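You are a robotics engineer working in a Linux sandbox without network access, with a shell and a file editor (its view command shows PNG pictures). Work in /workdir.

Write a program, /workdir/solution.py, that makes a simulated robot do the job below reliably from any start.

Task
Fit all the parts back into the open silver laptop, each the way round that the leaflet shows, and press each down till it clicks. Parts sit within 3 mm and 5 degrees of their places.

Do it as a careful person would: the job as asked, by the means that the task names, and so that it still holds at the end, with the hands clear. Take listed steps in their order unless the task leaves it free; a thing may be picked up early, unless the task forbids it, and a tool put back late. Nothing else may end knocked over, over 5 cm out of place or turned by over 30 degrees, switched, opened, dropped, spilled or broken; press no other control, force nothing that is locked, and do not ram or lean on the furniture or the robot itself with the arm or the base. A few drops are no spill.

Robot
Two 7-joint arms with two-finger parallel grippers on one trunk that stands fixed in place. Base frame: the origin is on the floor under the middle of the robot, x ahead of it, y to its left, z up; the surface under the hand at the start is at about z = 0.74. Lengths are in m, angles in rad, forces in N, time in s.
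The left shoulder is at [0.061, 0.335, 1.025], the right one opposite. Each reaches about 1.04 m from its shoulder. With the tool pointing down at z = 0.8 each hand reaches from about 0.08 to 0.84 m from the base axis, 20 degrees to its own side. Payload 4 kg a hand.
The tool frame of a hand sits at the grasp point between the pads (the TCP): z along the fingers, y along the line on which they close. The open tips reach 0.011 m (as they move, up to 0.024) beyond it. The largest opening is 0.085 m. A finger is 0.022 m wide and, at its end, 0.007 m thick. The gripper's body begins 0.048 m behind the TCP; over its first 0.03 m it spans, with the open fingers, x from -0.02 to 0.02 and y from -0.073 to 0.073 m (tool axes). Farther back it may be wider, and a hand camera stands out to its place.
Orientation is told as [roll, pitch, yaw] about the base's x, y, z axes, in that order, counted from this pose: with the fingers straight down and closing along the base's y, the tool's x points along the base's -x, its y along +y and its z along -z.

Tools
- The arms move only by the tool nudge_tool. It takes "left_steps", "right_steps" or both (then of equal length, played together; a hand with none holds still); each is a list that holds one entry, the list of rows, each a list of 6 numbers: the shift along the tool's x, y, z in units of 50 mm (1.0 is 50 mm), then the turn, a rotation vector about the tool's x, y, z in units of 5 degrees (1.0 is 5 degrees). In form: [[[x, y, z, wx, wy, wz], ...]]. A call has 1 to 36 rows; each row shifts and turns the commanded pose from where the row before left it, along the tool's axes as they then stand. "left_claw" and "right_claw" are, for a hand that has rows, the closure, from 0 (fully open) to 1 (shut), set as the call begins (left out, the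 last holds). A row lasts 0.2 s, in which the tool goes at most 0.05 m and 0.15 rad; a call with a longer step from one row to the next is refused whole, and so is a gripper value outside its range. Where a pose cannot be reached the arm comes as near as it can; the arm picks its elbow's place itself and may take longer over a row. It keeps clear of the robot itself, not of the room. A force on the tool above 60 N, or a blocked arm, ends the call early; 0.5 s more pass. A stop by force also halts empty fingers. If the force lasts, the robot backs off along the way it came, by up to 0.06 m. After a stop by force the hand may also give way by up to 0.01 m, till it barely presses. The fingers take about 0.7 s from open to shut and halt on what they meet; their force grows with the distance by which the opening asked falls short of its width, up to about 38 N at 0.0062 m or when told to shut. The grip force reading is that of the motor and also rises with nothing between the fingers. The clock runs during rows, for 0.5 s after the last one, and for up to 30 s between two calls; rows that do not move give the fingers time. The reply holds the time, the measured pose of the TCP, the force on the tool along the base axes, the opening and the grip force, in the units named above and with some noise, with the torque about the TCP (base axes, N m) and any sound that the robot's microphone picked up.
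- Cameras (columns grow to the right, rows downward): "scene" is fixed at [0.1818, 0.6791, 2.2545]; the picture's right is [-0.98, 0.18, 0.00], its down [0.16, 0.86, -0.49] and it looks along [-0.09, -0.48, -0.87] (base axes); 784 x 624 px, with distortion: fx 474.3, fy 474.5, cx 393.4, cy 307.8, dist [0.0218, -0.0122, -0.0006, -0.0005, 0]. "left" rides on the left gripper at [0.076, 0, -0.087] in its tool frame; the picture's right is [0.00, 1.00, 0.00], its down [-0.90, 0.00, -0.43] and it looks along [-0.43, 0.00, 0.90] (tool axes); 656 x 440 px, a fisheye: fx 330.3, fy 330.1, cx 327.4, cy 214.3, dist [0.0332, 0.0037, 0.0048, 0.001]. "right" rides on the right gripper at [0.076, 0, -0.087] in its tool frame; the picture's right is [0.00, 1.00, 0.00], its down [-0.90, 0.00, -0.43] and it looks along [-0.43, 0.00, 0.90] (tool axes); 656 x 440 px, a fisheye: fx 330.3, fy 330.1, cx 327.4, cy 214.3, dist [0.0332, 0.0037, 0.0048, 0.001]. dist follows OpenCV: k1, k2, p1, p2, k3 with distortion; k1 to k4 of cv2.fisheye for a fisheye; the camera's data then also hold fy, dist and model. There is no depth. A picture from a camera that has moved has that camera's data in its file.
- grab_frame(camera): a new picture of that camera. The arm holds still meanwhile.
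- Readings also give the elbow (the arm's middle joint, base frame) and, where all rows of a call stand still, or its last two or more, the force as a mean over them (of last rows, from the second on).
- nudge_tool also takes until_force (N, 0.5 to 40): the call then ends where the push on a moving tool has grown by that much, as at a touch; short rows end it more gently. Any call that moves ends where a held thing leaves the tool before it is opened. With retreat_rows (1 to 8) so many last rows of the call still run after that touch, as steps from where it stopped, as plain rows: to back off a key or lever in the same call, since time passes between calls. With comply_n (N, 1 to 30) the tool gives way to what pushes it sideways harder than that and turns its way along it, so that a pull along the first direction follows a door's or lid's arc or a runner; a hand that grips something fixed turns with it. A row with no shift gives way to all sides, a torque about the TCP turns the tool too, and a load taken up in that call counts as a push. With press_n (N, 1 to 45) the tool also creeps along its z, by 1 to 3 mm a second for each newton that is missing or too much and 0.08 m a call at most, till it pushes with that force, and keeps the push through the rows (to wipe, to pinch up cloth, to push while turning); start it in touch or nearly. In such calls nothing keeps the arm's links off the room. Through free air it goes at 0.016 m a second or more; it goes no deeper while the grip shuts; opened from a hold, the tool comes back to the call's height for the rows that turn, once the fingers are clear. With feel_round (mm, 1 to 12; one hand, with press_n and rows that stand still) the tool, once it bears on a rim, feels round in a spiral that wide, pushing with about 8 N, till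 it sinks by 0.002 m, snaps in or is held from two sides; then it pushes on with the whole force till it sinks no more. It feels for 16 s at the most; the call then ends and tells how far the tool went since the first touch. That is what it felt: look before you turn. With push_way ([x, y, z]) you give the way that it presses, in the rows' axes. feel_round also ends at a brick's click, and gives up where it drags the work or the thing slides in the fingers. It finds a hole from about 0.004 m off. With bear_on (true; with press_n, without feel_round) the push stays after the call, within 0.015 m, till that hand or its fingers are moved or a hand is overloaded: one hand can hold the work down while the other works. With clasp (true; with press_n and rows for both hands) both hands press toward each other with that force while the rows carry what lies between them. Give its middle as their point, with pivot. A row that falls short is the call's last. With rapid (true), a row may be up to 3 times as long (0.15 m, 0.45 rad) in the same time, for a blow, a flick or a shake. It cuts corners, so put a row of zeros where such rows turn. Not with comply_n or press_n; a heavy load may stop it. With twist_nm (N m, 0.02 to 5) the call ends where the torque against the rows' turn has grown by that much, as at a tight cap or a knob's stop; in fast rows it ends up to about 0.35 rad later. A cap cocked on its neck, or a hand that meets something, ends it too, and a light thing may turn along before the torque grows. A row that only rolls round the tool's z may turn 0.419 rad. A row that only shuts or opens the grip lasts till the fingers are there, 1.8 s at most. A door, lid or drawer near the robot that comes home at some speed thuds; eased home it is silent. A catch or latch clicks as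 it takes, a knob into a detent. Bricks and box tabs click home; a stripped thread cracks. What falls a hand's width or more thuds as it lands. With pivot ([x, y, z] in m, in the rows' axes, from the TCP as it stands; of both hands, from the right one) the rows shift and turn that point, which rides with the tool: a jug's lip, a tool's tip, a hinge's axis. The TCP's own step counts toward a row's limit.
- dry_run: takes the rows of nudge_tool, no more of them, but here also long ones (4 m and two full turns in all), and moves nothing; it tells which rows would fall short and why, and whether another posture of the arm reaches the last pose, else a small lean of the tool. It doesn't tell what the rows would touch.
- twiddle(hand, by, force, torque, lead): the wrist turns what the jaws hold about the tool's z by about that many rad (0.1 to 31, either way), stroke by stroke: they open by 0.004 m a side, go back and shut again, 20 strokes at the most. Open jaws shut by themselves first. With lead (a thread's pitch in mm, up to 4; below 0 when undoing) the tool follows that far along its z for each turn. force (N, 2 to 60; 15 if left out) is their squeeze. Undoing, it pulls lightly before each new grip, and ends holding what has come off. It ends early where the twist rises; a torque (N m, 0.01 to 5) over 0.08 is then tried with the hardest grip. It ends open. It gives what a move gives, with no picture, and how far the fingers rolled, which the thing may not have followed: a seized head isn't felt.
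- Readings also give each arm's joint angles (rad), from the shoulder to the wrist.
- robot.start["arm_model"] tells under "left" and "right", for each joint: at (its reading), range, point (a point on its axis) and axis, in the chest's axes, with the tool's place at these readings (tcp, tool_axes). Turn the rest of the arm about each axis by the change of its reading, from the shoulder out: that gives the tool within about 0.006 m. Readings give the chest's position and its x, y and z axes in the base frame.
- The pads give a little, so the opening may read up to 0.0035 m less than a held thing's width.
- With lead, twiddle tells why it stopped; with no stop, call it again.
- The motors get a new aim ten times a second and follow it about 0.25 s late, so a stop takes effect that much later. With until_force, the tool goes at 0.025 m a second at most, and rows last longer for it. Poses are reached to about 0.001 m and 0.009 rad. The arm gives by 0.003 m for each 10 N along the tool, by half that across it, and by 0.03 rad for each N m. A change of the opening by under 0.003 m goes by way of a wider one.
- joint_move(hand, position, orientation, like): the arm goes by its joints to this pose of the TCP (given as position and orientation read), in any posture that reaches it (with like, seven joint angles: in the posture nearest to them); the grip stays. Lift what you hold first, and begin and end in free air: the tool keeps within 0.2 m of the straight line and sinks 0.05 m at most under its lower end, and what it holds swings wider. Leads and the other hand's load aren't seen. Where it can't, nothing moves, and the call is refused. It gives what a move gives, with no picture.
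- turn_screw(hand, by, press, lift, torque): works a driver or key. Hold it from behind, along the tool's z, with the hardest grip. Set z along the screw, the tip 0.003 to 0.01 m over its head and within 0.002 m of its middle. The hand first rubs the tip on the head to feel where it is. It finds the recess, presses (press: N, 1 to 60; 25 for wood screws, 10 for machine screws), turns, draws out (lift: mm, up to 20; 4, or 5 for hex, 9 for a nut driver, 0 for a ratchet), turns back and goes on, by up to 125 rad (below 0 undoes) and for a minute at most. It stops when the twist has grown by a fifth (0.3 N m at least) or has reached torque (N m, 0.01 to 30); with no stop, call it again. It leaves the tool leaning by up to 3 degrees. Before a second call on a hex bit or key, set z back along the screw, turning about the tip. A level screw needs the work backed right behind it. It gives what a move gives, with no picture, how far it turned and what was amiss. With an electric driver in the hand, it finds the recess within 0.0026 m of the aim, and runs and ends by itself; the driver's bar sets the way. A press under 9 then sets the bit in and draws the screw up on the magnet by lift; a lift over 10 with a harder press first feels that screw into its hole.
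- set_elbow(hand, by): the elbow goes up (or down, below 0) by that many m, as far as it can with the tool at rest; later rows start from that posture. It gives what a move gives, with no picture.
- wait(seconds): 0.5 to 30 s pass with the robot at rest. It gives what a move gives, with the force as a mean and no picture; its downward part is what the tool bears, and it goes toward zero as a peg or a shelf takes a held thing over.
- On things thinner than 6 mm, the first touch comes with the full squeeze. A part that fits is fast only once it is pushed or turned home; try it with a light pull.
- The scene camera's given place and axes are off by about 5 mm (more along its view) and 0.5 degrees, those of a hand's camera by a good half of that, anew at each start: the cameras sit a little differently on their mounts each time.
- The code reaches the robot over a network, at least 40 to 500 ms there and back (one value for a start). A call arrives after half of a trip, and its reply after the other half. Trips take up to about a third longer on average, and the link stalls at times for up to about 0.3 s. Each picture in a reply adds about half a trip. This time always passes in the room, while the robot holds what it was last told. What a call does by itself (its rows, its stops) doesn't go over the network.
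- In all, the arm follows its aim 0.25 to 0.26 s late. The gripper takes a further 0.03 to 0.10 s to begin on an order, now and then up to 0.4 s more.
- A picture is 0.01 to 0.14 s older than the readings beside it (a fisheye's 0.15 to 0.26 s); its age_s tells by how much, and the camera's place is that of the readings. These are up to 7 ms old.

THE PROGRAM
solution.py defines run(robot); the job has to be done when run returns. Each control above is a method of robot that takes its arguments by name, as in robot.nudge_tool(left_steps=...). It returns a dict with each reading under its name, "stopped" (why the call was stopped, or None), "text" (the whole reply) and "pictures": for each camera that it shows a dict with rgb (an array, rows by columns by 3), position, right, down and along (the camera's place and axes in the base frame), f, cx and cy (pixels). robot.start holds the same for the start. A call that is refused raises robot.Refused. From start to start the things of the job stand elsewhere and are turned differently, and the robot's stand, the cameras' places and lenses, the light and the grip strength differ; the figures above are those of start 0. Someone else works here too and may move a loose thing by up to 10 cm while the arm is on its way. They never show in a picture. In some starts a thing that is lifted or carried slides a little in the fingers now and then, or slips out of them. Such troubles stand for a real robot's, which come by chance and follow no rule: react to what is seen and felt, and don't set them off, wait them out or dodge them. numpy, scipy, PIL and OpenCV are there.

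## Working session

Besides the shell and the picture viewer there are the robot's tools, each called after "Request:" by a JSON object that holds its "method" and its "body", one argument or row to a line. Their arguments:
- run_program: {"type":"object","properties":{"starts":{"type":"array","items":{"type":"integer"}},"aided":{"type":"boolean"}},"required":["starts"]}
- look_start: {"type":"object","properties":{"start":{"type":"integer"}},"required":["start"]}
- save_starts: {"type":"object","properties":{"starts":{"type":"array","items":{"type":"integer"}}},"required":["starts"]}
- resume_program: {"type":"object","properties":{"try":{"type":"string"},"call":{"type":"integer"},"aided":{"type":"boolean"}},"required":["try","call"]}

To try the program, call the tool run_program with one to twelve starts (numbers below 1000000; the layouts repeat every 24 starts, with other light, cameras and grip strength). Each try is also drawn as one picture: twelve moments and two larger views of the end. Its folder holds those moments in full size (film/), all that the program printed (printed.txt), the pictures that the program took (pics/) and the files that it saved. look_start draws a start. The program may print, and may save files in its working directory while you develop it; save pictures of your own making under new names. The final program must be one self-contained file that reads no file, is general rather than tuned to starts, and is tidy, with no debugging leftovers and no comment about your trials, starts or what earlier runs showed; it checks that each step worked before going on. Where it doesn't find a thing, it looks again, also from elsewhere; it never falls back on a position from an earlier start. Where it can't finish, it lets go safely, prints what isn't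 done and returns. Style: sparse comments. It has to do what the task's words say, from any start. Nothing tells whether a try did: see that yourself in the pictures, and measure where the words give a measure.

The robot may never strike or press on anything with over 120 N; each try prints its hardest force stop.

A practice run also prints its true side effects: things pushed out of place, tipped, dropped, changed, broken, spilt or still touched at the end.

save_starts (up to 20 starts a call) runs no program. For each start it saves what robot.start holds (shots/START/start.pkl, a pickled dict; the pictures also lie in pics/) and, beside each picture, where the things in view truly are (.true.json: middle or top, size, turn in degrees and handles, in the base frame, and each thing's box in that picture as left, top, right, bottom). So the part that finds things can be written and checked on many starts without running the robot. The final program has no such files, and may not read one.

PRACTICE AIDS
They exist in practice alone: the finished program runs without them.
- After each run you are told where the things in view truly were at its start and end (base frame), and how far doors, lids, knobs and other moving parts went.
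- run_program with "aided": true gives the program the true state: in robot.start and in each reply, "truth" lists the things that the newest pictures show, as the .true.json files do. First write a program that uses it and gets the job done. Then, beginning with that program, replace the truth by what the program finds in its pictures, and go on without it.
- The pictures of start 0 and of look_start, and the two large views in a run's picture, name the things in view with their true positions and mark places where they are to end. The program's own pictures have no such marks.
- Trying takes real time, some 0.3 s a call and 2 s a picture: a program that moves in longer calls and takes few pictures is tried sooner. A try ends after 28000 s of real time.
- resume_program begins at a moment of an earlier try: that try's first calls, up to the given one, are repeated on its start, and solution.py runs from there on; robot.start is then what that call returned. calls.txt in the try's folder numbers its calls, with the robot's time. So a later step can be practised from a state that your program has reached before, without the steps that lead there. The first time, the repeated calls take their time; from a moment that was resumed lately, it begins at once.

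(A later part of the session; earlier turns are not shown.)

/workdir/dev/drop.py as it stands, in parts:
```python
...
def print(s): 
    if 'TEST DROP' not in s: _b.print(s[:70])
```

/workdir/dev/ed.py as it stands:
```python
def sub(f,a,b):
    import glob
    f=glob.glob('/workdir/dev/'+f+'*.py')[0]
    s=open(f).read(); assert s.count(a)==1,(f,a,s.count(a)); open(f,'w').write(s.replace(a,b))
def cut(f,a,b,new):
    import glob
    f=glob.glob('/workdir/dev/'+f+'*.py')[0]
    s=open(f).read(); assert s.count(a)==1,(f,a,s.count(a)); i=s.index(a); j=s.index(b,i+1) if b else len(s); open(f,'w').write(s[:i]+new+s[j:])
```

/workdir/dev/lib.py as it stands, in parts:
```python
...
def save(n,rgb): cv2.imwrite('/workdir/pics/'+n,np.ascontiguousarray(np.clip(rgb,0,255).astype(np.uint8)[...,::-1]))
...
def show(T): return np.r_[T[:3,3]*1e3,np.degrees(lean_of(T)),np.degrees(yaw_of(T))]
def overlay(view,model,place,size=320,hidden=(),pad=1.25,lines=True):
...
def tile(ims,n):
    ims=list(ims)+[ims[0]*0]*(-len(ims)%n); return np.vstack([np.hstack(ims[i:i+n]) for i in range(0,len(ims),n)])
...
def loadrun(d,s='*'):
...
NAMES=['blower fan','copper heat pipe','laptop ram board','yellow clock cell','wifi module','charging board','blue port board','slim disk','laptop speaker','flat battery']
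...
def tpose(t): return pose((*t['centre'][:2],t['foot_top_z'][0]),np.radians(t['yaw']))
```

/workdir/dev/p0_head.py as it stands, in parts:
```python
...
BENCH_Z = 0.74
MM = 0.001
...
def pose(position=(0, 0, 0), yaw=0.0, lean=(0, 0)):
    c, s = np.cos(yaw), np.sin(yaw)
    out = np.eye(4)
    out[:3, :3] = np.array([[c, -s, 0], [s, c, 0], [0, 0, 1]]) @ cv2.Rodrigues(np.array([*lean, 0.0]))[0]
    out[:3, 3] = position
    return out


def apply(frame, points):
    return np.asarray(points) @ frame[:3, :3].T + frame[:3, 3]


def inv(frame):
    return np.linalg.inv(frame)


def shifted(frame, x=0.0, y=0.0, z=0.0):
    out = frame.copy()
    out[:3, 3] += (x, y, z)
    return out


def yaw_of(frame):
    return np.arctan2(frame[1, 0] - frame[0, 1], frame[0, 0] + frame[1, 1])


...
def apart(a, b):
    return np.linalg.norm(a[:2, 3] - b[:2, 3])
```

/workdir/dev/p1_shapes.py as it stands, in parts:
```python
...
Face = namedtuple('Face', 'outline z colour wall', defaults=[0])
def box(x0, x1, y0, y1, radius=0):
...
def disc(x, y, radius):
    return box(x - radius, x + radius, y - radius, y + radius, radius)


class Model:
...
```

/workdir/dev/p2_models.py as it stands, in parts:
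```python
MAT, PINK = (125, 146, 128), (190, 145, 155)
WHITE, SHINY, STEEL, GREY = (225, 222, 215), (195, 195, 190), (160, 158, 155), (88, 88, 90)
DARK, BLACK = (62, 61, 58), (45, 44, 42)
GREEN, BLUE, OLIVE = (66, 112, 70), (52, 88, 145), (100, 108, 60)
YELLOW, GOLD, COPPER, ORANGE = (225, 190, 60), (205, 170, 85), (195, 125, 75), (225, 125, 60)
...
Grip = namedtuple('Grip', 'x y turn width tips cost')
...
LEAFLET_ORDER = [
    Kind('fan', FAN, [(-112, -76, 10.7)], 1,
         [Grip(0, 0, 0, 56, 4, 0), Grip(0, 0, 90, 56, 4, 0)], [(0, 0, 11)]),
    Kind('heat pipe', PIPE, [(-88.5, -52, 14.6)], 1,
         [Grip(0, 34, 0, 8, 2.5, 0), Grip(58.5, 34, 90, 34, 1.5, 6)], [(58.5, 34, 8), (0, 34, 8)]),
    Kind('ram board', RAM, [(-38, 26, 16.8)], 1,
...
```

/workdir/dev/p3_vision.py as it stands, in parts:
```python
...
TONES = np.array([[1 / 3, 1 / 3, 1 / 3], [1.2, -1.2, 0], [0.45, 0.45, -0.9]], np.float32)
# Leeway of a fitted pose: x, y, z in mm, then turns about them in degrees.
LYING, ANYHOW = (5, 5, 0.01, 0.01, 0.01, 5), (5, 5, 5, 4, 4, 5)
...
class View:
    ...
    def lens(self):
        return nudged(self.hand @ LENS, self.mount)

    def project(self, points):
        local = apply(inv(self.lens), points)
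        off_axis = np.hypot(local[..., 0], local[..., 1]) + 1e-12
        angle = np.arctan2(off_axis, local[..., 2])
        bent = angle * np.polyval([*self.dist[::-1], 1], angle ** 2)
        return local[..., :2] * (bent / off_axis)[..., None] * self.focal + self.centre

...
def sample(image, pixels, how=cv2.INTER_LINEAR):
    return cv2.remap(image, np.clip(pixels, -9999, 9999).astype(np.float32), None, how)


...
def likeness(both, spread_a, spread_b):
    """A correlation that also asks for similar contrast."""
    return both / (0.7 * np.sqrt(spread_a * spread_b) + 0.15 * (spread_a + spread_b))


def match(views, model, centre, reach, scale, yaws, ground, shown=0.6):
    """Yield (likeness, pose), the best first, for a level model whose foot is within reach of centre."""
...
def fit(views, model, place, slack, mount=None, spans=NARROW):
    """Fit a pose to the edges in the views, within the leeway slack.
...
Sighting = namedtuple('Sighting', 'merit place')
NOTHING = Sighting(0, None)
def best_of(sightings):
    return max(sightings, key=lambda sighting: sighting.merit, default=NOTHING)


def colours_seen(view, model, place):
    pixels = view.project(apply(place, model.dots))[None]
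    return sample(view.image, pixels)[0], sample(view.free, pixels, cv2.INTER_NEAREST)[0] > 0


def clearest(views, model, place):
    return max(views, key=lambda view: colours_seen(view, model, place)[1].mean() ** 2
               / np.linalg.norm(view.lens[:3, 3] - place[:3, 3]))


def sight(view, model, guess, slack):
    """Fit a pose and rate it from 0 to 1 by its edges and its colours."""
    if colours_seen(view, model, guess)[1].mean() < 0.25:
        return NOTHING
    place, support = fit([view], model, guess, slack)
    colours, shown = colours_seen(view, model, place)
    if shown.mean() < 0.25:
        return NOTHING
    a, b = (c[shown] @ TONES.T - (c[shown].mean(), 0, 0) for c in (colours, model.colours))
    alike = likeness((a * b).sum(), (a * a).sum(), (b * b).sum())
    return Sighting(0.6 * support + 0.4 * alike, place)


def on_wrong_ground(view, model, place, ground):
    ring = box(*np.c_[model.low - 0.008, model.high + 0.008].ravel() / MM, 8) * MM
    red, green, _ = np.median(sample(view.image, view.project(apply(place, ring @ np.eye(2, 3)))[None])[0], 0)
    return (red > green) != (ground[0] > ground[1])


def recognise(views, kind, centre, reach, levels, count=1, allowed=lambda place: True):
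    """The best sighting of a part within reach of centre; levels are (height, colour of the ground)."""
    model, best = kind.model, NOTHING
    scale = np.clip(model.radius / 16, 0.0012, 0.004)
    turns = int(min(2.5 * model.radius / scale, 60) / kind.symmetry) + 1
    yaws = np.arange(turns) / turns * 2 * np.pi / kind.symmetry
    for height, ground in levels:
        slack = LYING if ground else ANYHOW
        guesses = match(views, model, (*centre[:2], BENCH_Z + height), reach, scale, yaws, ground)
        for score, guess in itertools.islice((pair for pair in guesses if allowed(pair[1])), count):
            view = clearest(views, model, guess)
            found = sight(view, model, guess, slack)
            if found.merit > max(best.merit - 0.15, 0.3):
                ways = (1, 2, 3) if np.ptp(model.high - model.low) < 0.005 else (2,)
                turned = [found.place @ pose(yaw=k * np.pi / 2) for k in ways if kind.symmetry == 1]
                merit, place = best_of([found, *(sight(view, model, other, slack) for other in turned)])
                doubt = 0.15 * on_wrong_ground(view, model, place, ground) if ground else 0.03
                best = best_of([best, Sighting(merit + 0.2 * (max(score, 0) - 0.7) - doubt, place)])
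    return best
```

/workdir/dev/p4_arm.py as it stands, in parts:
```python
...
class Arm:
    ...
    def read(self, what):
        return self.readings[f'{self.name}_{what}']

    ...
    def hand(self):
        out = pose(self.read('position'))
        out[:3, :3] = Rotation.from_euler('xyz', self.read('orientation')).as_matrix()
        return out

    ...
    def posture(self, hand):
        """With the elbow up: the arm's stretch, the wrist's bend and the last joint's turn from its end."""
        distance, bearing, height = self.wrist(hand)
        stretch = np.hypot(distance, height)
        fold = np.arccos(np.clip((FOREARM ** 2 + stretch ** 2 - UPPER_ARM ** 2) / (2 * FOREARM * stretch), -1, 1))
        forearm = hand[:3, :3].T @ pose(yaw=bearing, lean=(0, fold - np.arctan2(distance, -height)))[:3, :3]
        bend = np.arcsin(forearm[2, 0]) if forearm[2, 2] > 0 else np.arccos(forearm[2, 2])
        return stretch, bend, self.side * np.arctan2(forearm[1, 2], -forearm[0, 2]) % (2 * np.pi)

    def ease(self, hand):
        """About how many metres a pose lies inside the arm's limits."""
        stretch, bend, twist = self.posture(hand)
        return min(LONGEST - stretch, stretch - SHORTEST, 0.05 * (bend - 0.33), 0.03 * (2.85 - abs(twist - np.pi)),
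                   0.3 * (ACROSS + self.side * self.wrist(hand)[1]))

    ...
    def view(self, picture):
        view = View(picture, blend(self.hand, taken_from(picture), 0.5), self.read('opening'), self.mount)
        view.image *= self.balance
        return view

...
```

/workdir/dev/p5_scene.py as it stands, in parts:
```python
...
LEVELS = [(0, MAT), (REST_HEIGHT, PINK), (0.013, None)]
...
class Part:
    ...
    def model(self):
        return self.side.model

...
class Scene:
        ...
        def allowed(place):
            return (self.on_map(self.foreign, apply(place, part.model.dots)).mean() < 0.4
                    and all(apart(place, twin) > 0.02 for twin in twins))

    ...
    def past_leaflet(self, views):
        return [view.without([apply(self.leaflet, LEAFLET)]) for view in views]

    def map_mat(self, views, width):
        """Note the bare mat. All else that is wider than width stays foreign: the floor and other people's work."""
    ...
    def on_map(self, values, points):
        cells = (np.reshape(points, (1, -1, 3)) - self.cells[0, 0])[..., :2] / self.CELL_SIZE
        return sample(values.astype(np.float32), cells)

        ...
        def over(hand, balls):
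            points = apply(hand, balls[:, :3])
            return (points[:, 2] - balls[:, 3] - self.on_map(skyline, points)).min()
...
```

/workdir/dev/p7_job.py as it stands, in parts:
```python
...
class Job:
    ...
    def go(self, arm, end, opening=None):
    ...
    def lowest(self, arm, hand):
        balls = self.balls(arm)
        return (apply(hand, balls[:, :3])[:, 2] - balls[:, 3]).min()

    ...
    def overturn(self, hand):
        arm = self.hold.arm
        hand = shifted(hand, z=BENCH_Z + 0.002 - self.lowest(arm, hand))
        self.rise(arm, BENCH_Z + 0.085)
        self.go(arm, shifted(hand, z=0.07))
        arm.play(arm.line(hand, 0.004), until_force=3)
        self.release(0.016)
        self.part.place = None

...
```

```bash
cd /workdir/dev && python3 - <<'P'
from ed import *
sub('p4',"""the arm's stretch, the wrist's bend and the last joint's turn from its end.""","""the arm's stretch, the bend left to the wrist, the last joint's turn from its end.""")
sub('p4',"bend = np.arcsin(forearm[2, 0]) if forearm[2, 2] > 0 else np.arccos(forearm[2, 2])","bend = min(forearm[2, 0] - 0.33, forearm[2, 2] + 0.38)")
sub('p4',"0.05 * (bend - 0.33)","0.05 * bend")
sub('p7',"z=BENCH_Z + 0.002 - self.lowest(arm, hand))","z=BENCH_Z - 0.008 - self.lowest(arm, hand))")
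sub('p7',"self.go(arm, shifted(hand, z=0.07))","self.go(arm, shifted(hand, z=0.075))")
sub('p2',"GREEN, BLUE, OLIVE = (66, 112, 70), (52, 88, 145), (100, 108, 60)","GREEN, BLUE, OLIVE, MOSS = (66, 112, 70), (52, 88, 145), (100, 108, 60), (70, 83, 51)")
s=open('p2_models.py').read().rstrip('\n')
s+='''

# How a part looks and is gripped when it has fallen over.
Side = namedtuple('Side', 'model symmetry grips')

UNDERSIDES = {
    'fan': Side(Model(11, [Face(box(-28, 28, -28, 28, 3), 11, BLACK, 9)]), 2,
                [Grip(0, 0, turn, 56, 3, 0) for turn in (0, 90)]),
    'ram board': Side(Model(2.5, [Face(box(-33.7, 33.7, -15, 15), 2.2, MOSS, 0.8),
                                  Face(box(-32, 32, -15, -11.4), 2.3, GOLD),
                                  Face(box(-29.6, 29.2, -10.8, 11), 3.4, BLACK)]), 1,
                      [Grip(0, 0, 0, 30, -0.5, 0), Grip(0, 0, 90, 67.6, -0.5, 4)]),
    'clock cell': Side(Model(5.5, [Face(disc(0, 0, 10.2), 5.5, YELLOW, 4.8)], piece=2), 4,
                       [Grip(0, 0, turn, 20.4, 1, 0) for turn in (0, 45, 90, 135)]),
    'wifi module': Side(Model(3.5, [Face(box(-13.5, 13.5, -15, 15), 3.5, MOSS, 0.8),
                                    Face(box(-13.5, -10.7, -13.5, 13.5), 3.6, GOLD)], piece=3), 1,
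                        [Grip(0, 0, 90, 27, 0, 0), Grip(0, 0, 0, 30, 0, 0)]),
    'charging board': Side(Model(11.3, [Face(box(-13, 13, -20, 20), 11.3, MOSS, 1.2)], piece=3), 2,
                           [Grip(0, 0, 90, 26, 4, 0), Grip(0, 0, 0, 40, 4, 1)]),
    'port board': Side(Model(7.8, [Face(box(-15, 15, -32, 32), 7.8, BLUE, 0.8)]), 2,
                       [Grip(0, 0, 90, 30, 2, 0), Grip(0, 0, 0, 64, 2, 2)]),
    'disk': Side(Model(8.2, [Face(box(-38.9, 38.9, -26.7, 26.7), 8.2, STEEL, 7)]), 2,
                 [Grip(0, 0, 0, 54, 2.5, 0), Grip(0, 0, 90, 78, 3.5, 3)]),
    'speaker': Side(Model(10, [Face(box(-22, 22, -11, 11), 10, BLACK, 8.5)]), 2,
                    [Grip(0, 0, 0, 22, 2.5, 0), Grip(0, 0, 90, 44, 4, 1)]),
}
'''
open('p2_models.py','w').write(s)
sub('p3',"""    alike = likeness((a * b).sum(), (a * a).sum(), (b * b).sum())
""","""    alike = likeness(*((c * d).sum() + GRAIN ** 2 * len(a) for c, d in ((a, b), (a, a), (b, b))))
""")
sub('p3',"# Leeway of a fitted pose","GRAIN = 6\n# Leeway of a fitted pose")
sub('p3',"""        guesses = match(views, model, (*centre[:2], BENCH_Z + height), reach, scale, yaws, ground)
""","""        rim = ground or (GREY if isinstance(kind, Side) else None)
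        guesses = match(views, model, (*centre[:2], BENCH_Z + height), reach, scale, yaws, rim)
""")
P
cat > t12.py <<'P'
exec(open('/workdir/dev/lib.py').read())
import re,sys,time
from multiprocessing import Pool
cv2.setNumThreads(1)
N=dict(zip([k.name for k in LEAFLET_ORDER],NAMES)); K={k.name:k for k in LEAFLET_ORDER}
def job(a):
    run,s=a; V=loadrun(run,s); out=[]; cnt=Counter()
    for n,v in V.items():
        for name,side in UNDERSIDES.items():
            for t in v.truth or []:
                if t['name']==N[name] and t.get('tilt',0)>140:
                    T=tpose(t); d=np.linalg.norm((v.lens-T)[:3,3]); key=name,d<.21,d<.3
                    if d>.5 or (v.lens-T)[2,3]<.6*d or colours_seen(v,side.model,T)[1].mean()<.8 or cnt[key]>=2: continue
                    cnt[key]+=1
                    r=(.13,.13) if d<.21 else (.28,.28)
                    f=recognise([v],side,T[:3,3],r,LEVELS,int(sys.argv[1])); g=recognise([v],side,T[:3,3],(.01,.01),LEVELS); u=recognise([v],K[name],T[:3,3],(.01,.01),LEVELS)
                    out.append(f'{name[:4]} {s}:{n} d{d:.2f} z{T[2,3]*1e3:.0f} {g.merit:.2f}/{apart(g.place,T)*1e3 if g.merit else 0:.0f} up {u.merit:.2f}'+(f' WIDE {f.merit:.2f} {show(f.place).round()[:3] if f.merit else 0}' if not f.merit or apart(f.place,T)>.012 else ''))
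    return out
with Pool(4) as p: print('\n'.join(sorted(sum(p.map(job,[(18,2409),(18,2414),(18,2418),(18,2421),(19,0),(19,5)]),[]))))
P
nproc; cd ..; time OMP_NUM_THREADS=1 python3 dev/t12.py 8
```

```text
2
char 0:125 d0.16 z740 0.88/6 up 0.00
char 5:148 d0.17 z740 0.81/7 up 0.37
cloc 0:193 d0.25 z740 0.96/1 up 0.66
cloc 0:203 d0.20 z740 1.00/0 up 0.69
cloc 0:76 d0.17 z740 1.05/0 up 0.74
cloc 2409:154 d0.25 z740 0.83/1 up 0.69
cloc 2409:157 d0.18 z740 0.77/0 up 0.58
cloc 2409:159 d0.25 z740 0.72/0 up 0.56 WIDE 0.78 [541.   2. 740.]
cloc 2409:162 d0.21 z740 0.82/1 up 0.58
cloc 2409:169 d0.40 z740 1.02/1 up 0.72
cloc 2409:171 d0.44 z740 0.86/1 up 0.58 WIDE 0.87 [ 501. -364.  754.]
cloc 5:148 d0.19 z740 0.90/1 up 0.64
cloc 5:82 d0.17 z740 0.94/0 up 0.68
disk 0:203 d0.17 z740 0.58/0 up 0.31
fan 0:232 d0.17 z740 0.94/1 up 0.00
fan 5:214 d0.17 z740 0.89/1 up 0.00
ram  0:52 d0.17 z740 0.89/1 up 0.30
ram  0:88 d0.23 z740 0.92/1 up 0.30
ram  0:99 d0.21 z740 0.90/1 up 0.40
spea 0:180 d0.17 z740 0.81/1 up 0.00
spea 2418:302 d0.23 z751 0.60/3 up 0.00
spea 2418:305 d0.20 z751 0.60/4 up 0.00
spea 2418:314 d0.46 z751 0.41/10 up 0.00 WIDE 0.70 [611. -61. 753.]
spea 2418:321 d0.43 z751 0.80/8 up 0.00
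spea 2418:331 d0.24 z751 0.57/3 up 0.00
spea 2418:334 d0.19 z751 0.57/1 up 0.00 WIDE 0.61 [495. -58. 753.]
spea 5:188 d0.17 z740 0.95/1 up 0.00
spea 5:191 d0.24 z740 0.66/11 up 0.00 WIDE 0.56 [695. 192. 740.]
wifi 0:154 d0.21 z740 0.98/1 up 0.37
wifi 0:180 d0.25 z740 0.94/1 up 0.29
wifi 0:99 d0.17 z740 1.00/0 up 0.28
wifi 2414:190 d0.24 z753 0.77/0 up 0.30 WIDE 0.73 [606. -89. 753.]
wifi 2414:193 d0.19 z753 0.88/1 up 0.31
wifi 2414:200 d0.40 z753 0.88/1 up 0.39
wifi 2414:207 d0.46 z753 0.59/5 up 0.40 WIDE 0.63 [ 640. -124.  754.]
wifi 2414:219 d0.24 z753 0.83/0 up 0.22 WIDE 0.63 [ 675. -402.  754.]
wifi 2414:222 d0.19 z753 0.86/1 up 0.33
wifi 2421:222 d0.24 z749 0.95/0 up 0.35
wifi 2421:225 d0.20 z749 0.72/1 up 0.24
wifi 2421:232 d0.40 z749 0.84/1 up 0.32
wifi 2421:234 d0.49 z749 0.74/1 up 0.38 WIDE 0.76 [552.  88. 752.]
wifi 2421:291 d0.18 z749 0.91/1 up 0.29
wifi 2421:293 d0.25 z749 0.96/0 up 0.27
real	0m43.060s
user	1m14.045s
sys	0m7.027s
```

```bash
cd /workdir && cat > dev/t13.py <<'P'
exec(open('/workdir/dev/lib.py').read())
import sys
N=dict(zip([k.name for k in LEAFLET_ORDER],NAMES)); ims=[]; C={}
for a in sys.argv[1:]:
    run,s,n,nm,*xy=a.split(':'); name=[k for k in UNDERSIDES if k.startswith(nm)][0]
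    if (run,s) not in C: C={(run,s):loadrun(int(run),int(s))}
    v=C[run,s][int(n)]; side=UNDERSIDES[name]
    if xy: T=pose((int(xy[0])*MM,int(xy[1])*MM,.74)); t={}
    else: t=[t for t in v.truth if t['name']==N[name] and t['tilt']>140][0]; T=tpose(t)
    L=[recognise([v],side,T[:3,3],(.012,.012),[l]) for l in LEVELS]; g=best_of(L)
    print(a,show(T).round(),t.get('tilt'),[round(float(x.merit),2) for x in L],show(g.place).round())
    ims.append(overlay(v,side.model,g.place,240,pad=1.8))
save('a.png',tile(ims,min(6,len(ims))))
P
python3 dev/t13.py 19:0:125:ch 19:0:203:di 18:2418:305:sp 18:2418:334:sp 18:2418:334:sp:495:-58 18:2418:314:sp:611:-61 18:2409:159:cl 18:2409:159:cl:541:2 18:2409:171:cl:501:-364 18:2414:190:wi 18:2414:190:wi:606:-89 18:2421:225:wi
```

```text
19:0:125:ch [ 370. -125.  740.    0.    0.   95.] 180 [0.6, 0.61, 0.88] [ 376. -127.  754.    1.    1.   96.]
19:0:203:di [ 538. -330.  740.    0.    0.  121.] 180 [0.58, 0.0, 0.47] [ 538. -330.  740.    0.    0.  121.]
18:2418:305:sp [427. -44. 751.   0.   0. 174.] 167 [0.35, 0.48, 0.6] [431. -45. 758.   0.  -0. 173.]
18:2418:334:sp [427. -44. 751.   0.   0. 174.] 167 [0.4, 0.57, 0.49] [428. -45. 754.  -0.   0. 174.]
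18:2418:334:sp:495:-58 [495. -58. 740.   0.   0.   0.] None [0.5, 0.59, 0.61] [495. -58. 753.  -0.  -0.  -4.]
18:2418:314:sp:611:-61 [611. -61. 740.   0.   0.   0.] None [0.58, 0.69, 0.7] [611. -61. 753.   0.   1. 173.]
18:2409:159:cl [ 499. -186.  740.    0.    0.  165.] 180 [0.72, 0.5, 0.69] [ 499. -186.  740.    0.   -0.   -0.]
18:2409:159:cl:541:2 [541.   2. 740.   0.   0.   0.] None [0.78, 0.55, 0.66] [541.   2. 740.  -0.   0.  45.]
18:2409:171:cl:501:-364 [ 501. -364.  740.    0.    0.    0.] None [0.71, 0.89, 0.79] [ 501. -364.  754.   -0.    0.   -0.]
18:2414:190:wi [ 634. -150.  753.    0.    0.   86.] 176 [0.53, 0.44, 0.77] [ 634. -150.  756.    1.   -1.   87.]
18:2414:190:wi:606:-89 [606. -89. 740.   0.   0.   0.] None [0.71, 0.59, 0.7] [604. -83. 740.  -0.   0.  89.]
18:2421:225:wi [ 565. -128.  749.    0.    0.   63.] 174 [0.68, 0.72, 0.59] [ 566. -127.  754.   -0.   -0.   62.]
```

View /workdir/pics/a.png

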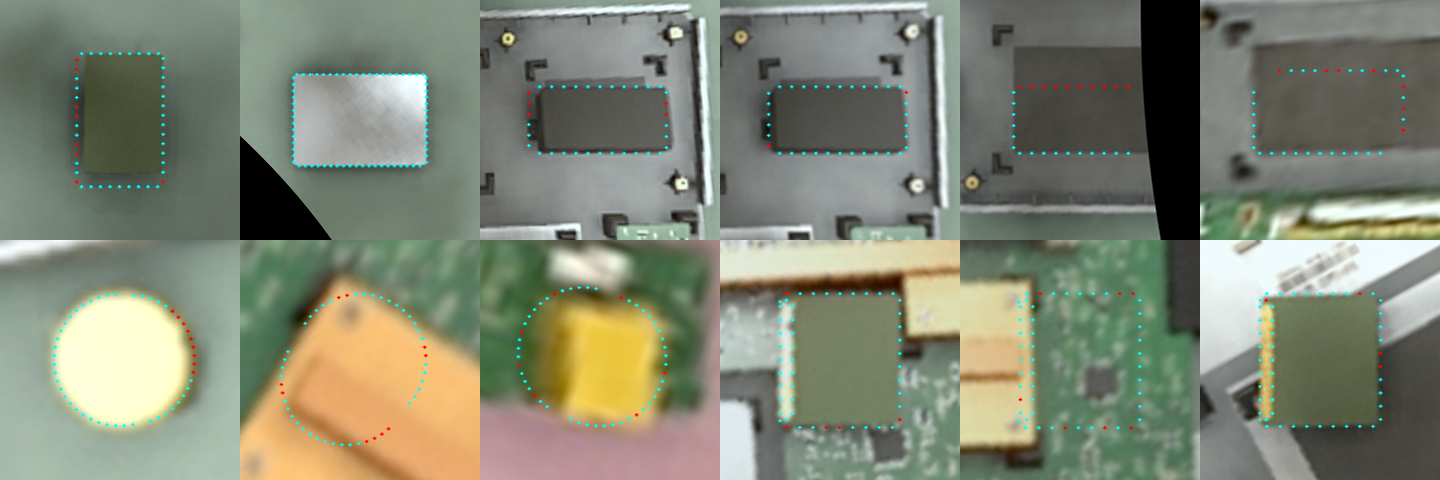

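```bash
cd /workdir/dev && python3 - <<'P'
from ed import *
cut('p2',"UNDERSIDES = {",None,'''UNDERSIDES = {
    'ram board': Side(Model(2.5, [Face(box(-32, 32, -15, 0), 2.2, GOLD, None),
                                  Face(box(-33.7, 33.7, -11.4, 15), 2.2, MOSS),
                                  Face(box(-29.6, 29.2, -10.5, 11), 3.4, BLACK, None)]), 1,
                      [Grip(0, 0, 0, 30, -0.5, 0), Grip(0, 0, 90, 67.6, -0.5, 4)]),
    'clock cell': Side(Model(5.5, [Face(disc(0, 0, 10.2), 5.5, YELLOW, 4.8)], piece=2), 4,
                       [Grip(0, 0, turn, 20.4, 1, 0) for turn in (0, 45, 90, 135)]),
    'wifi module': Side(Model(3.5, [Face(box(-13.5, 0, -13.5, 13.5), 3.5, GOLD, None),
                                    Face(box(-10.7, 13.5, -15, 15), 3.5, MOSS)], piece=3), 1,
                        [Grip(0, 0, 90, 27, 0, 0), Grip(0, 0, 0, 30, 0, 0)]),
    'charging board': Side(Model(11, [Face(box(-13, 13, -20, 20), 11, MOSS)], piece=3), 2,
                           [Grip(0, 0, 90, 26, 4, 0), Grip(0, 0, 0, 40, 4, 1)]),
    'port board': Side(Model(7.8, [Face(box(-15, 15, -32, 32), 7.8, BLUE)]), 2,
                       [Grip(0, 0, 90, 30, 2, 0), Grip(0, 0, 0, 64, 2, 2)]),
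    'speaker': Side(Model(10, [Face(box(-22, 22, -11, 11), 10, BLACK, 8.5)]), 2,
                    [Grip(0, 0, 0, 22, 2.5, 0), Grip(0, 0, 90, 44, 4, 1)]),
}
''')
sub('p3',"def on_wrong_ground(",'''def plainness(view, model, place):
    """The share of the outline that a patch of one colour reaches and does not cross."""
    outward = np.cross(model.half, (0, 0, 1)) / np.linalg.norm(model.half, axis=1, keepdims=True)
    facing = ((apply(inv(place), view.lens[:3, 3]) - model.middle) * outward).sum(1) > 0
    rings = [model.middle - 0.002 * outward, model.middle + 0.0025 * outward - np.outer(model.wall * facing, (0, 0, 1))]
    colours = sample(view.image, view.project(apply(place, rings)))
    inner, outer = np.linalg.norm((colours - np.median(colours[0], 0)) @ TONES.T, axis=-1)
    return (outer > 2 * inner + 4).mean()


def on_wrong_ground(''')
sub('p3',"""if ground else 0.03
""","""if ground else 0.03
                if isinstance(kind, Side):
                    doubt += 0.85 - plainness(view, model, place)
""")
P
cd ..; OMP_NUM_THREADS=1 python3 dev/t12.py 8 | awk '{printf "%s | ",$0} NR%2==0{print ""}'
```

```text
char 0:125 d0.16 z740 0.36/6 up 0.00 | char 5:148 d0.17 z740 0.38/7 up 0.37 | 
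cloc 0:193 d0.25 z740 1.11/1 up 0.66 | cloc 0:203 d0.20 z740 1.15/0 up 0.69 | 
cloc 0:76 d0.17 z740 1.20/0 up 0.74 | cloc 2409:154 d0.25 z740 0.98/1 up 0.69 | 
cloc 2409:157 d0.18 z740 0.92/0 up 0.58 | cloc 2409:159 d0.25 z740 0.87/0 up 0.56 | 
cloc 2409:162 d0.21 z740 0.97/1 up 0.58 | cloc 2409:169 d0.40 z740 1.17/1 up 0.72 | 
cloc 2409:171 d0.44 z740 1.01/1 up 0.58 | cloc 5:148 d0.19 z740 1.05/1 up 0.64 | 
cloc 5:82 d0.17 z740 1.09/0 up 0.68 | ram  0:52 d0.17 z740 1.12/1 up 0.30 | 
ram  0:88 d0.23 z740 1.06/1 up 0.30 | ram  0:99 d0.21 z740 1.09/1 up 0.40 | 
spea 0:180 d0.17 z740 0.61/1 up 0.00 | spea 2418:302 d0.23 z751 0.62/1 up 0.00 | 
spea 2418:305 d0.20 z751 0.49/4 up 0.00 | spea 2418:314 d0.46 z751 0.00/0 up 0.00 WIDE 0.44 [611. -61. 753.] | 
spea 2418:321 d0.43 z751 0.54/8 up 0.00 | spea 2418:331 d0.24 z751 0.59/1 up 0.00 | 
spea 2418:334 d0.19 z751 0.48/1 up 0.00 | spea 5:188 d0.17 z740 1.10/1 up 0.00 | 
spea 5:191 d0.24 z740 0.58/11 up 0.00 WIDE 0.19 [484. 312. 754.] | wifi 0:154 d0.21 z740 1.13/1 up 0.37 | 
wifi 0:180 d0.25 z740 1.09/10 up 0.29 | wifi 0:99 d0.17 z740 0.97/2 up 0.28 | 
wifi 2414:190 d0.24 z753 0.84/1 up 0.30 | wifi 2414:193 d0.19 z753 1.00/1 up 0.31 | 
wifi 2414:200 d0.40 z753 0.86/5 up 0.39 | wifi 2414:207 d0.46 z753 0.29/9 up 0.40 WIDE 0.43 [ 628. -229.  754.] | 
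wifi 2414:219 d0.24 z753 0.96/1 up 0.22 | wifi 2414:222 d0.19 z753 0.91/1 up 0.33 | 
wifi 2421:222 d0.24 z749 1.10/0 up 0.35 | wifi 2421:225 d0.20 z749 0.81/1 up 0.24 | 
wifi 2421:232 d0.40 z749 1.02/4 up 0.32 | wifi 2421:234 d0.49 z749 0.86/0 up 0.38 | 
wifi 2421:291 d0.18 z749 1.09/0 up 0.29 | wifi 2421:293 d0.25 z749 1.08/1 up 0.27 | 
```

```bash
cd /workdir && python3 - <<'P'
exec(open('/workdir/dev/lib.py').read())
N=dict(zip([k.name for k in LEAFLET_ORDER],NAMES)); ims=[]
for run,s,n,name in ((19,0,125,'charging board'),(19,5,148,'charging board'),(19,0,180,'wifi module'),(19,0,180,'speaker'),(19,5,191,'speaker'),(18,2418,305,'speaker')):
    v=loadrun(run,s)[n]; m=UNDERSIDES[name].model
    T=tpose([t for t in v.truth if t['name']==N[name] and t['tilt']>140][0])
    if run==18: T=shifted(T,z=.003)
    p,sup=fit([v],m,T,LYING); q,sup2=fit([v],m,T,ANYHOW)
    sc=next(match([v],m,T[:3,3],(.01,.01),.0015,[yaw_of(T)],MAT if run==19 else GREY))
    print(name,show(T).round(),show(p).round(1),round(sup,2),round(sight(v,m,T,LYING).merit,2),round(plainness(v,m,p),2),'free',show(q).round(1),round(sup2,2),round(plainness(v,m,q),2),'match',round(sc[0],2),show(sc[1]).round()[:2],np.median(colours_seen(v,m,p)[0],0).round())
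    ims.append(overlay(v,m,p,240,pad=1.8))
save('a.png',tile(ims,6))
P
```

```text
charging board [ 370. -125.  740.    0.    0.   95.] [ 369.6 -124.9  740.     0.    -0.    95. ] 1.0 0.98 0.98 free [ 369.9 -125.   740.7   -0.3    0.3   95.1] 1.0 0.96 match 0.77 [ 372. -126.] [53. 60. 38.]
charging board [339. -75. 740.   0.   0. -51.] [338.9 -74.6 740.    0.    0.  -51.5] 0.93 0.95 1.0 free [339.  -74.6 740.2   0.3   0.1 -51.6] 0.93 1.0 match 0.77 [344. -80.] [65. 73. 48.]
wifi module [530. -84. 740.   0.   0.  13.] [529.9 -84.7 740.    0.    0.   13.6] 0.76 0.83 0.97 free [530.  -83.2 741.2   0.7   0.5  12.9] 0.81 0.97 match 0.83 [530. -82.] [69. 78. 50.]
speaker [503.  64. 740.   0.   0. -43.] [503.2  64.5 740.   -0.    0.  -43.3] 0.99 0.81 0.65 free [503.1  64.3 739.2   0.2   0.2 -43.3] 0.99 0.65 match 0.7 [504.  66.] [42. 41. 36.]
speaker [501. 315. 740.   0.   0.  99.] [500.6 315.2 740.    0.   -0.   99.4] 0.99 0.93 1.0 free [501.6 315.2 739.1  -0.1   0.1  99.2] 0.99 1.0 match 0.74 [490. 314.] [38. 37. 31.]
speaker [427. -44. 754.   0.   0. 174.] [427.4 -44.6 754.   -0.    0.  173.7] 0.92 0.79 0.76 free [428.8 -44.7 756.9  -1.    0.7 173.4] 0.78 0.76 match 0.72 [434. -46.] [66. 66. 61.]
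```

View /workdir/pics/a.png

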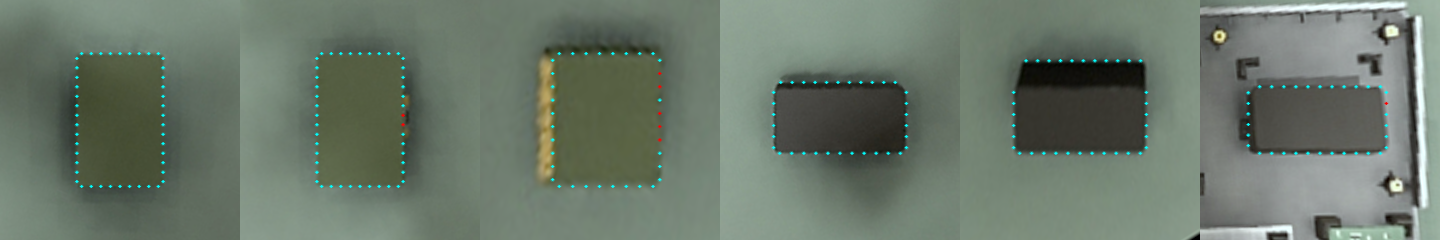

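```bash
cd /workdir/dev && python3 - <<'P'
from ed import *
cut('p3',"def recognise(",None,'''def candidates(views, side, foot, reach, ground):
    """Yield (likeness, pose), the best first, for one side of a part."""
    scale = np.clip(side.model.radius / 16, 0.0012, 0.004)
    turns = int(min(2.5 * side.model.radius / scale, 60) / side.symmetry) + 1
    return match(views, side.model, foot, reach, scale, np.arange(turns) / turns * 2 * np.pi / side.symmetry, ground)


def recognise(views, kind, centre, reach, levels, count, allowed):
    """The best sighting of a part within reach of centre; levels are (height, colour of the ground)."""
    model, best = kind.model, NOTHING
    for height, ground in levels:
        slack = LYING if ground else ANYHOW
        guesses = candidates(views, kind, (*centre[:2], BENCH_Z + height), reach, ground)
        for score, guess in itertools.islice((pair for pair in guesses if allowed(pair[1])), count):
            view = clearest(views, model, guess)
            found = sight(view, model, guess, slack)
            if found.merit > max(best.merit - 0.15, 0.3):
                ways = (1, 2, 3) if np.ptp(model.high - model.low) < 0.005 else (2,)
                turned = [found.place @ pose(yaw=k * np.pi / 2) for k in ways if kind.symmetry == 1]
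                merit, place = best_of([found, *(sight(view, model, other, slack) for other in turned)])
                doubt = 0.15 * on_wrong_ground(view, model, place, ground) if ground else 0.03
                best = best_of([best, Sighting(merit + 0.2 * (max(score, 0) - 0.7) - doubt, place)])
    return best


def recognise_underside(views, side, centre, reach, count, allowed):
    """The best sighting of a plain underside, on the mat or higher up."""
    model, best = side.model, NOTHING
    for height, ground, slack in ((0, MAT, LYING), (0.013, GREY, ANYHOW)):
        guesses = candidates(views, side, (*centre[:2], BENCH_Z + height), reach, ground)
        for guess in itertools.islice((guess for _, guess in guesses if allowed(guess)), count):
            view = clearest(views, model, guess)
            nearby = [shifted(guess, *shift) for shift in itertools.product(np.linspace(-0.009, 0.009, 7), repeat=2)]
            merit, place = sight(view, model, max(nearby, key=functools.partial(plainness, view, model)), slack)
            if merit and colours_seen(view, model, place)[1].mean() > 0.7:
                best = best_of([best, Sighting(merit + plainness(view, model, place) - 0.9 - 4 * height, place)])
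    return best
''')
sub('p3',"outer > 2 * inner + 4","outer > 1.4 * inner + 4")
sub('t12',"f=recognise([v],side,T[:3,3],r,LEVELS,int(sys.argv[1])); g=recognise([v],side,T[:3,3],(.01,.01),LEVELS); u=recognise([v],K[name],T[:3,3],(.01,.01),LEVELS)","A=lambda p:True; f=recognise_underside([v],side,T[:3,3],r,int(sys.argv[1]),A); g=recognise_underside([v],side,T[:3,3],(.02,.02),2,A); u=recognise([v],K[name],T[:3,3],(.01,.01),LEVELS,1,A)")
sub('t12',"Pool(4)","Pool(2)")
P
cd ..; OMP_NUM_THREADS=1 python3 dev/t12.py 8 | awk '{printf "%s | ",$0} NR%2==0{print ""}'
cat > dev/t14.py <<'P'
exec(open('/workdir/dev/lib.py').read())
import re,sys,time,random
from multiprocessing import Pool
cv2.setNumThreads(1)
def job(d):
    run,s=int(os.path.basename(d)[:3]),int(d.split('start')[1]); V=loadrun(run,s); out=[]; random.seed(s)
    st=pickle.load(open(sorted(glob.glob(d+'/state*.pkl'))[0],'rb')); sc=Scene(); sc.laptop=st['laptop']; sc.leaflet=st['leaflet']
    sv=sc.past_leaflet([v for k,v in V.items() if v.hand[2,3]>.9 and (k<30 or k>9000)]); sc.map_mat(sv,.08)
    for n in random.sample(sorted(V),5)+[0]:
        vs=sc.past_leaflet([V[n]]) if n else sv
        for name,side in UNDERSIDES.items():
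            t=time.time(); f=recognise_underside(vs,side,vs[0].hand[:3,3] if n else sc.CENTRE,(.2,.2) if n else sc.REACH,8,lambda p:sc.on_map(sc.foreign,apply(p,side.model.dots)).mean()<.4)
            if f.merit: out.append((name,round(float(f.merit),2),f'{run}:{s}:{n}',show(inv(sc.laptop)@f.place).round()[:3].tolist(),round(time.time()-t,1)))
    return out
with Pool(2) as p: R=sum(p.map(job,sorted(glob.glob('/workdir/runs/017_*'))),[])
for k in UNDERSIDES: print(k,*[r[1:] for r in sorted([r for r in R if r[0]==k],reverse=True)[:4]])
P
OMP_NUM_THREADS=1 python3 dev/t14.py
```

```text
char 0:125 d0.16 z740 0.72/3 up 0.00 | char 5:148 d0.17 z740 0.88/2 up 0.37 | 
cloc 0:193 d0.25 z740 1.01/1 up 0.66 | cloc 0:203 d0.20 z740 1.04/0 up 0.69 | 
cloc 0:76 d0.17 z740 1.09/0 up 0.74 | cloc 2409:154 d0.25 z740 0.90/1 up 0.69 | 
cloc 2409:157 d0.18 z740 0.88/0 up 0.58 | cloc 2409:159 d0.25 z740 0.83/0 up 0.56 | 
cloc 2409:162 d0.21 z740 0.90/1 up 0.58 | cloc 2409:169 d0.40 z740 1.08/1 up 0.72 | 
cloc 2409:171 d0.44 z740 0.91/1 up 0.58 | cloc 5:148 d0.19 z740 0.96/1 up 0.64 | 
cloc 5:82 d0.17 z740 0.99/0 up 0.68 | ram  0:52 d0.17 z740 1.07/1 up 0.30 | 
ram  0:88 d0.23 z740 1.02/1 up 0.30 | ram  0:99 d0.21 z740 0.90/5 up 0.40 | 
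spea 0:180 d0.17 z740 0.68/1 up 0.00 | spea 2418:302 d0.23 z751 0.78/5 up 0.00 | 
spea 2418:305 d0.20 z751 0.60/6 up 0.00 | spea 2418:314 d0.46 z751 0.93/2 up 0.00 | 
spea 2418:321 d0.43 z751 0.78/8 up 0.00 | spea 2418:331 d0.24 z751 0.70/2 up 0.00 | 
spea 2418:334 d0.19 z751 0.63/6 up 0.00 | spea 5:188 d0.17 z740 1.02/1 up 0.00 | 
spea 5:191 d0.24 z740 1.03/1 up 0.00 | wifi 0:154 d0.21 z740 1.06/1 up 0.37 | 
wifi 0:180 d0.25 z740 0.93/1 up 0.29 | wifi 0:99 d0.17 z740 1.02/2 up 0.28 | 
wifi 2414:190 d0.24 z753 0.75/1 up 0.30 | wifi 2414:193 d0.19 z753 0.93/1 up 0.31 | 
wifi 2414:200 d0.40 z753 0.79/2 up 0.39 | wifi 2414:207 d0.46 z753 0.42/24 up 0.40 WIDE 0.47 [ 639. -118.  754.] | 
wifi 2414:219 d0.24 z753 0.93/0 up 0.22 | wifi 2414:222 d0.19 z753 0.93/0 up 0.33 | 
wifi 2421:222 d0.24 z749 1.03/0 up 0.35 | wifi 2421:225 d0.20 z749 0.99/1 up 0.24 | 
wifi 2421:232 d0.40 z749 0.99/4 up 0.32 | wifi 2421:234 d0.49 z749 0.81/0 up 0.38 | 
wifi 2421:291 d0.18 z749 1.02/0 up 0.29 | wifi 2421:293 d0.25 z749 1.00/1 up 0.27 | 
ram board (0.69, '17:1206:80', [129.0, -53.0, 0.0], 0.6) (0.58, '17:1212:85', [139.0, -58.0, 11.0], 0.6) (0.57, '17:1217:149', [-112.0, -37.0, 13.0], 0.6) (0.52, '17:1215:19', [-169.0, -81.0, 0.0], 0.6)
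clock cell (0.99, '17:1215:119', [100.0, -71.0, -0.0], 0.6) (0.98, '17:1212:85', [92.0, -64.0, 14.0], 0.5) (0.98, '17:1206:86', [92.0, -64.0, 14.0], 0.5) (0.94, '17:1212:178', [92.0, -64.0, 13.0], 0.5)
wifi module (0.73, '17:1219:104', [-58.0, 37.0, 0.0], 0.9) (0.7, '17:1220:69', [-71.0, 29.0, 0.0], 1.0) (0.66, '17:1220:83', [-67.0, 29.0, 0.0], 1.0) (0.63, '17:1200:40', [-127.0, 32.0, 0.0], 0.9)
charging board (0.63, '17:1200:40', [-22.0, -20.0, 7.0], 0.6) (0.54, '17:1217:0', [-31.0, -7.0, 0.0], 2.4) (0.5, '17:1220:83', [-132.0, 22.0, -0.0], 0.7) (0.48, '17:1219:0', [-155.0, -6.0, -0.0], 2.5)
port board (0.52, '17:1223:152', [148.0, -52.0, 12.0], 0.5) (0.32, '17:1206:148', [156.0, -51.0, 15.0], 0.5) (0.23, '17:1212:85', [-32.0, -55.0, 14.0], 0.5) (0.23, '17:1212:23', [-127.0, 3.0, -0.0], 0.5)
speaker (0.82, '17:1223:0', [148.0, -64.0, 0.0], 2.2) (0.75, '17:1206:9', [145.0, -48.0, 0.0], 0.6) (0.73, '17:1219:0', [147.0, -48.0, 0.0], 2.3) (0.72, '17:1206:0', [146.0, -48.0, 0.0], 2.3)
```

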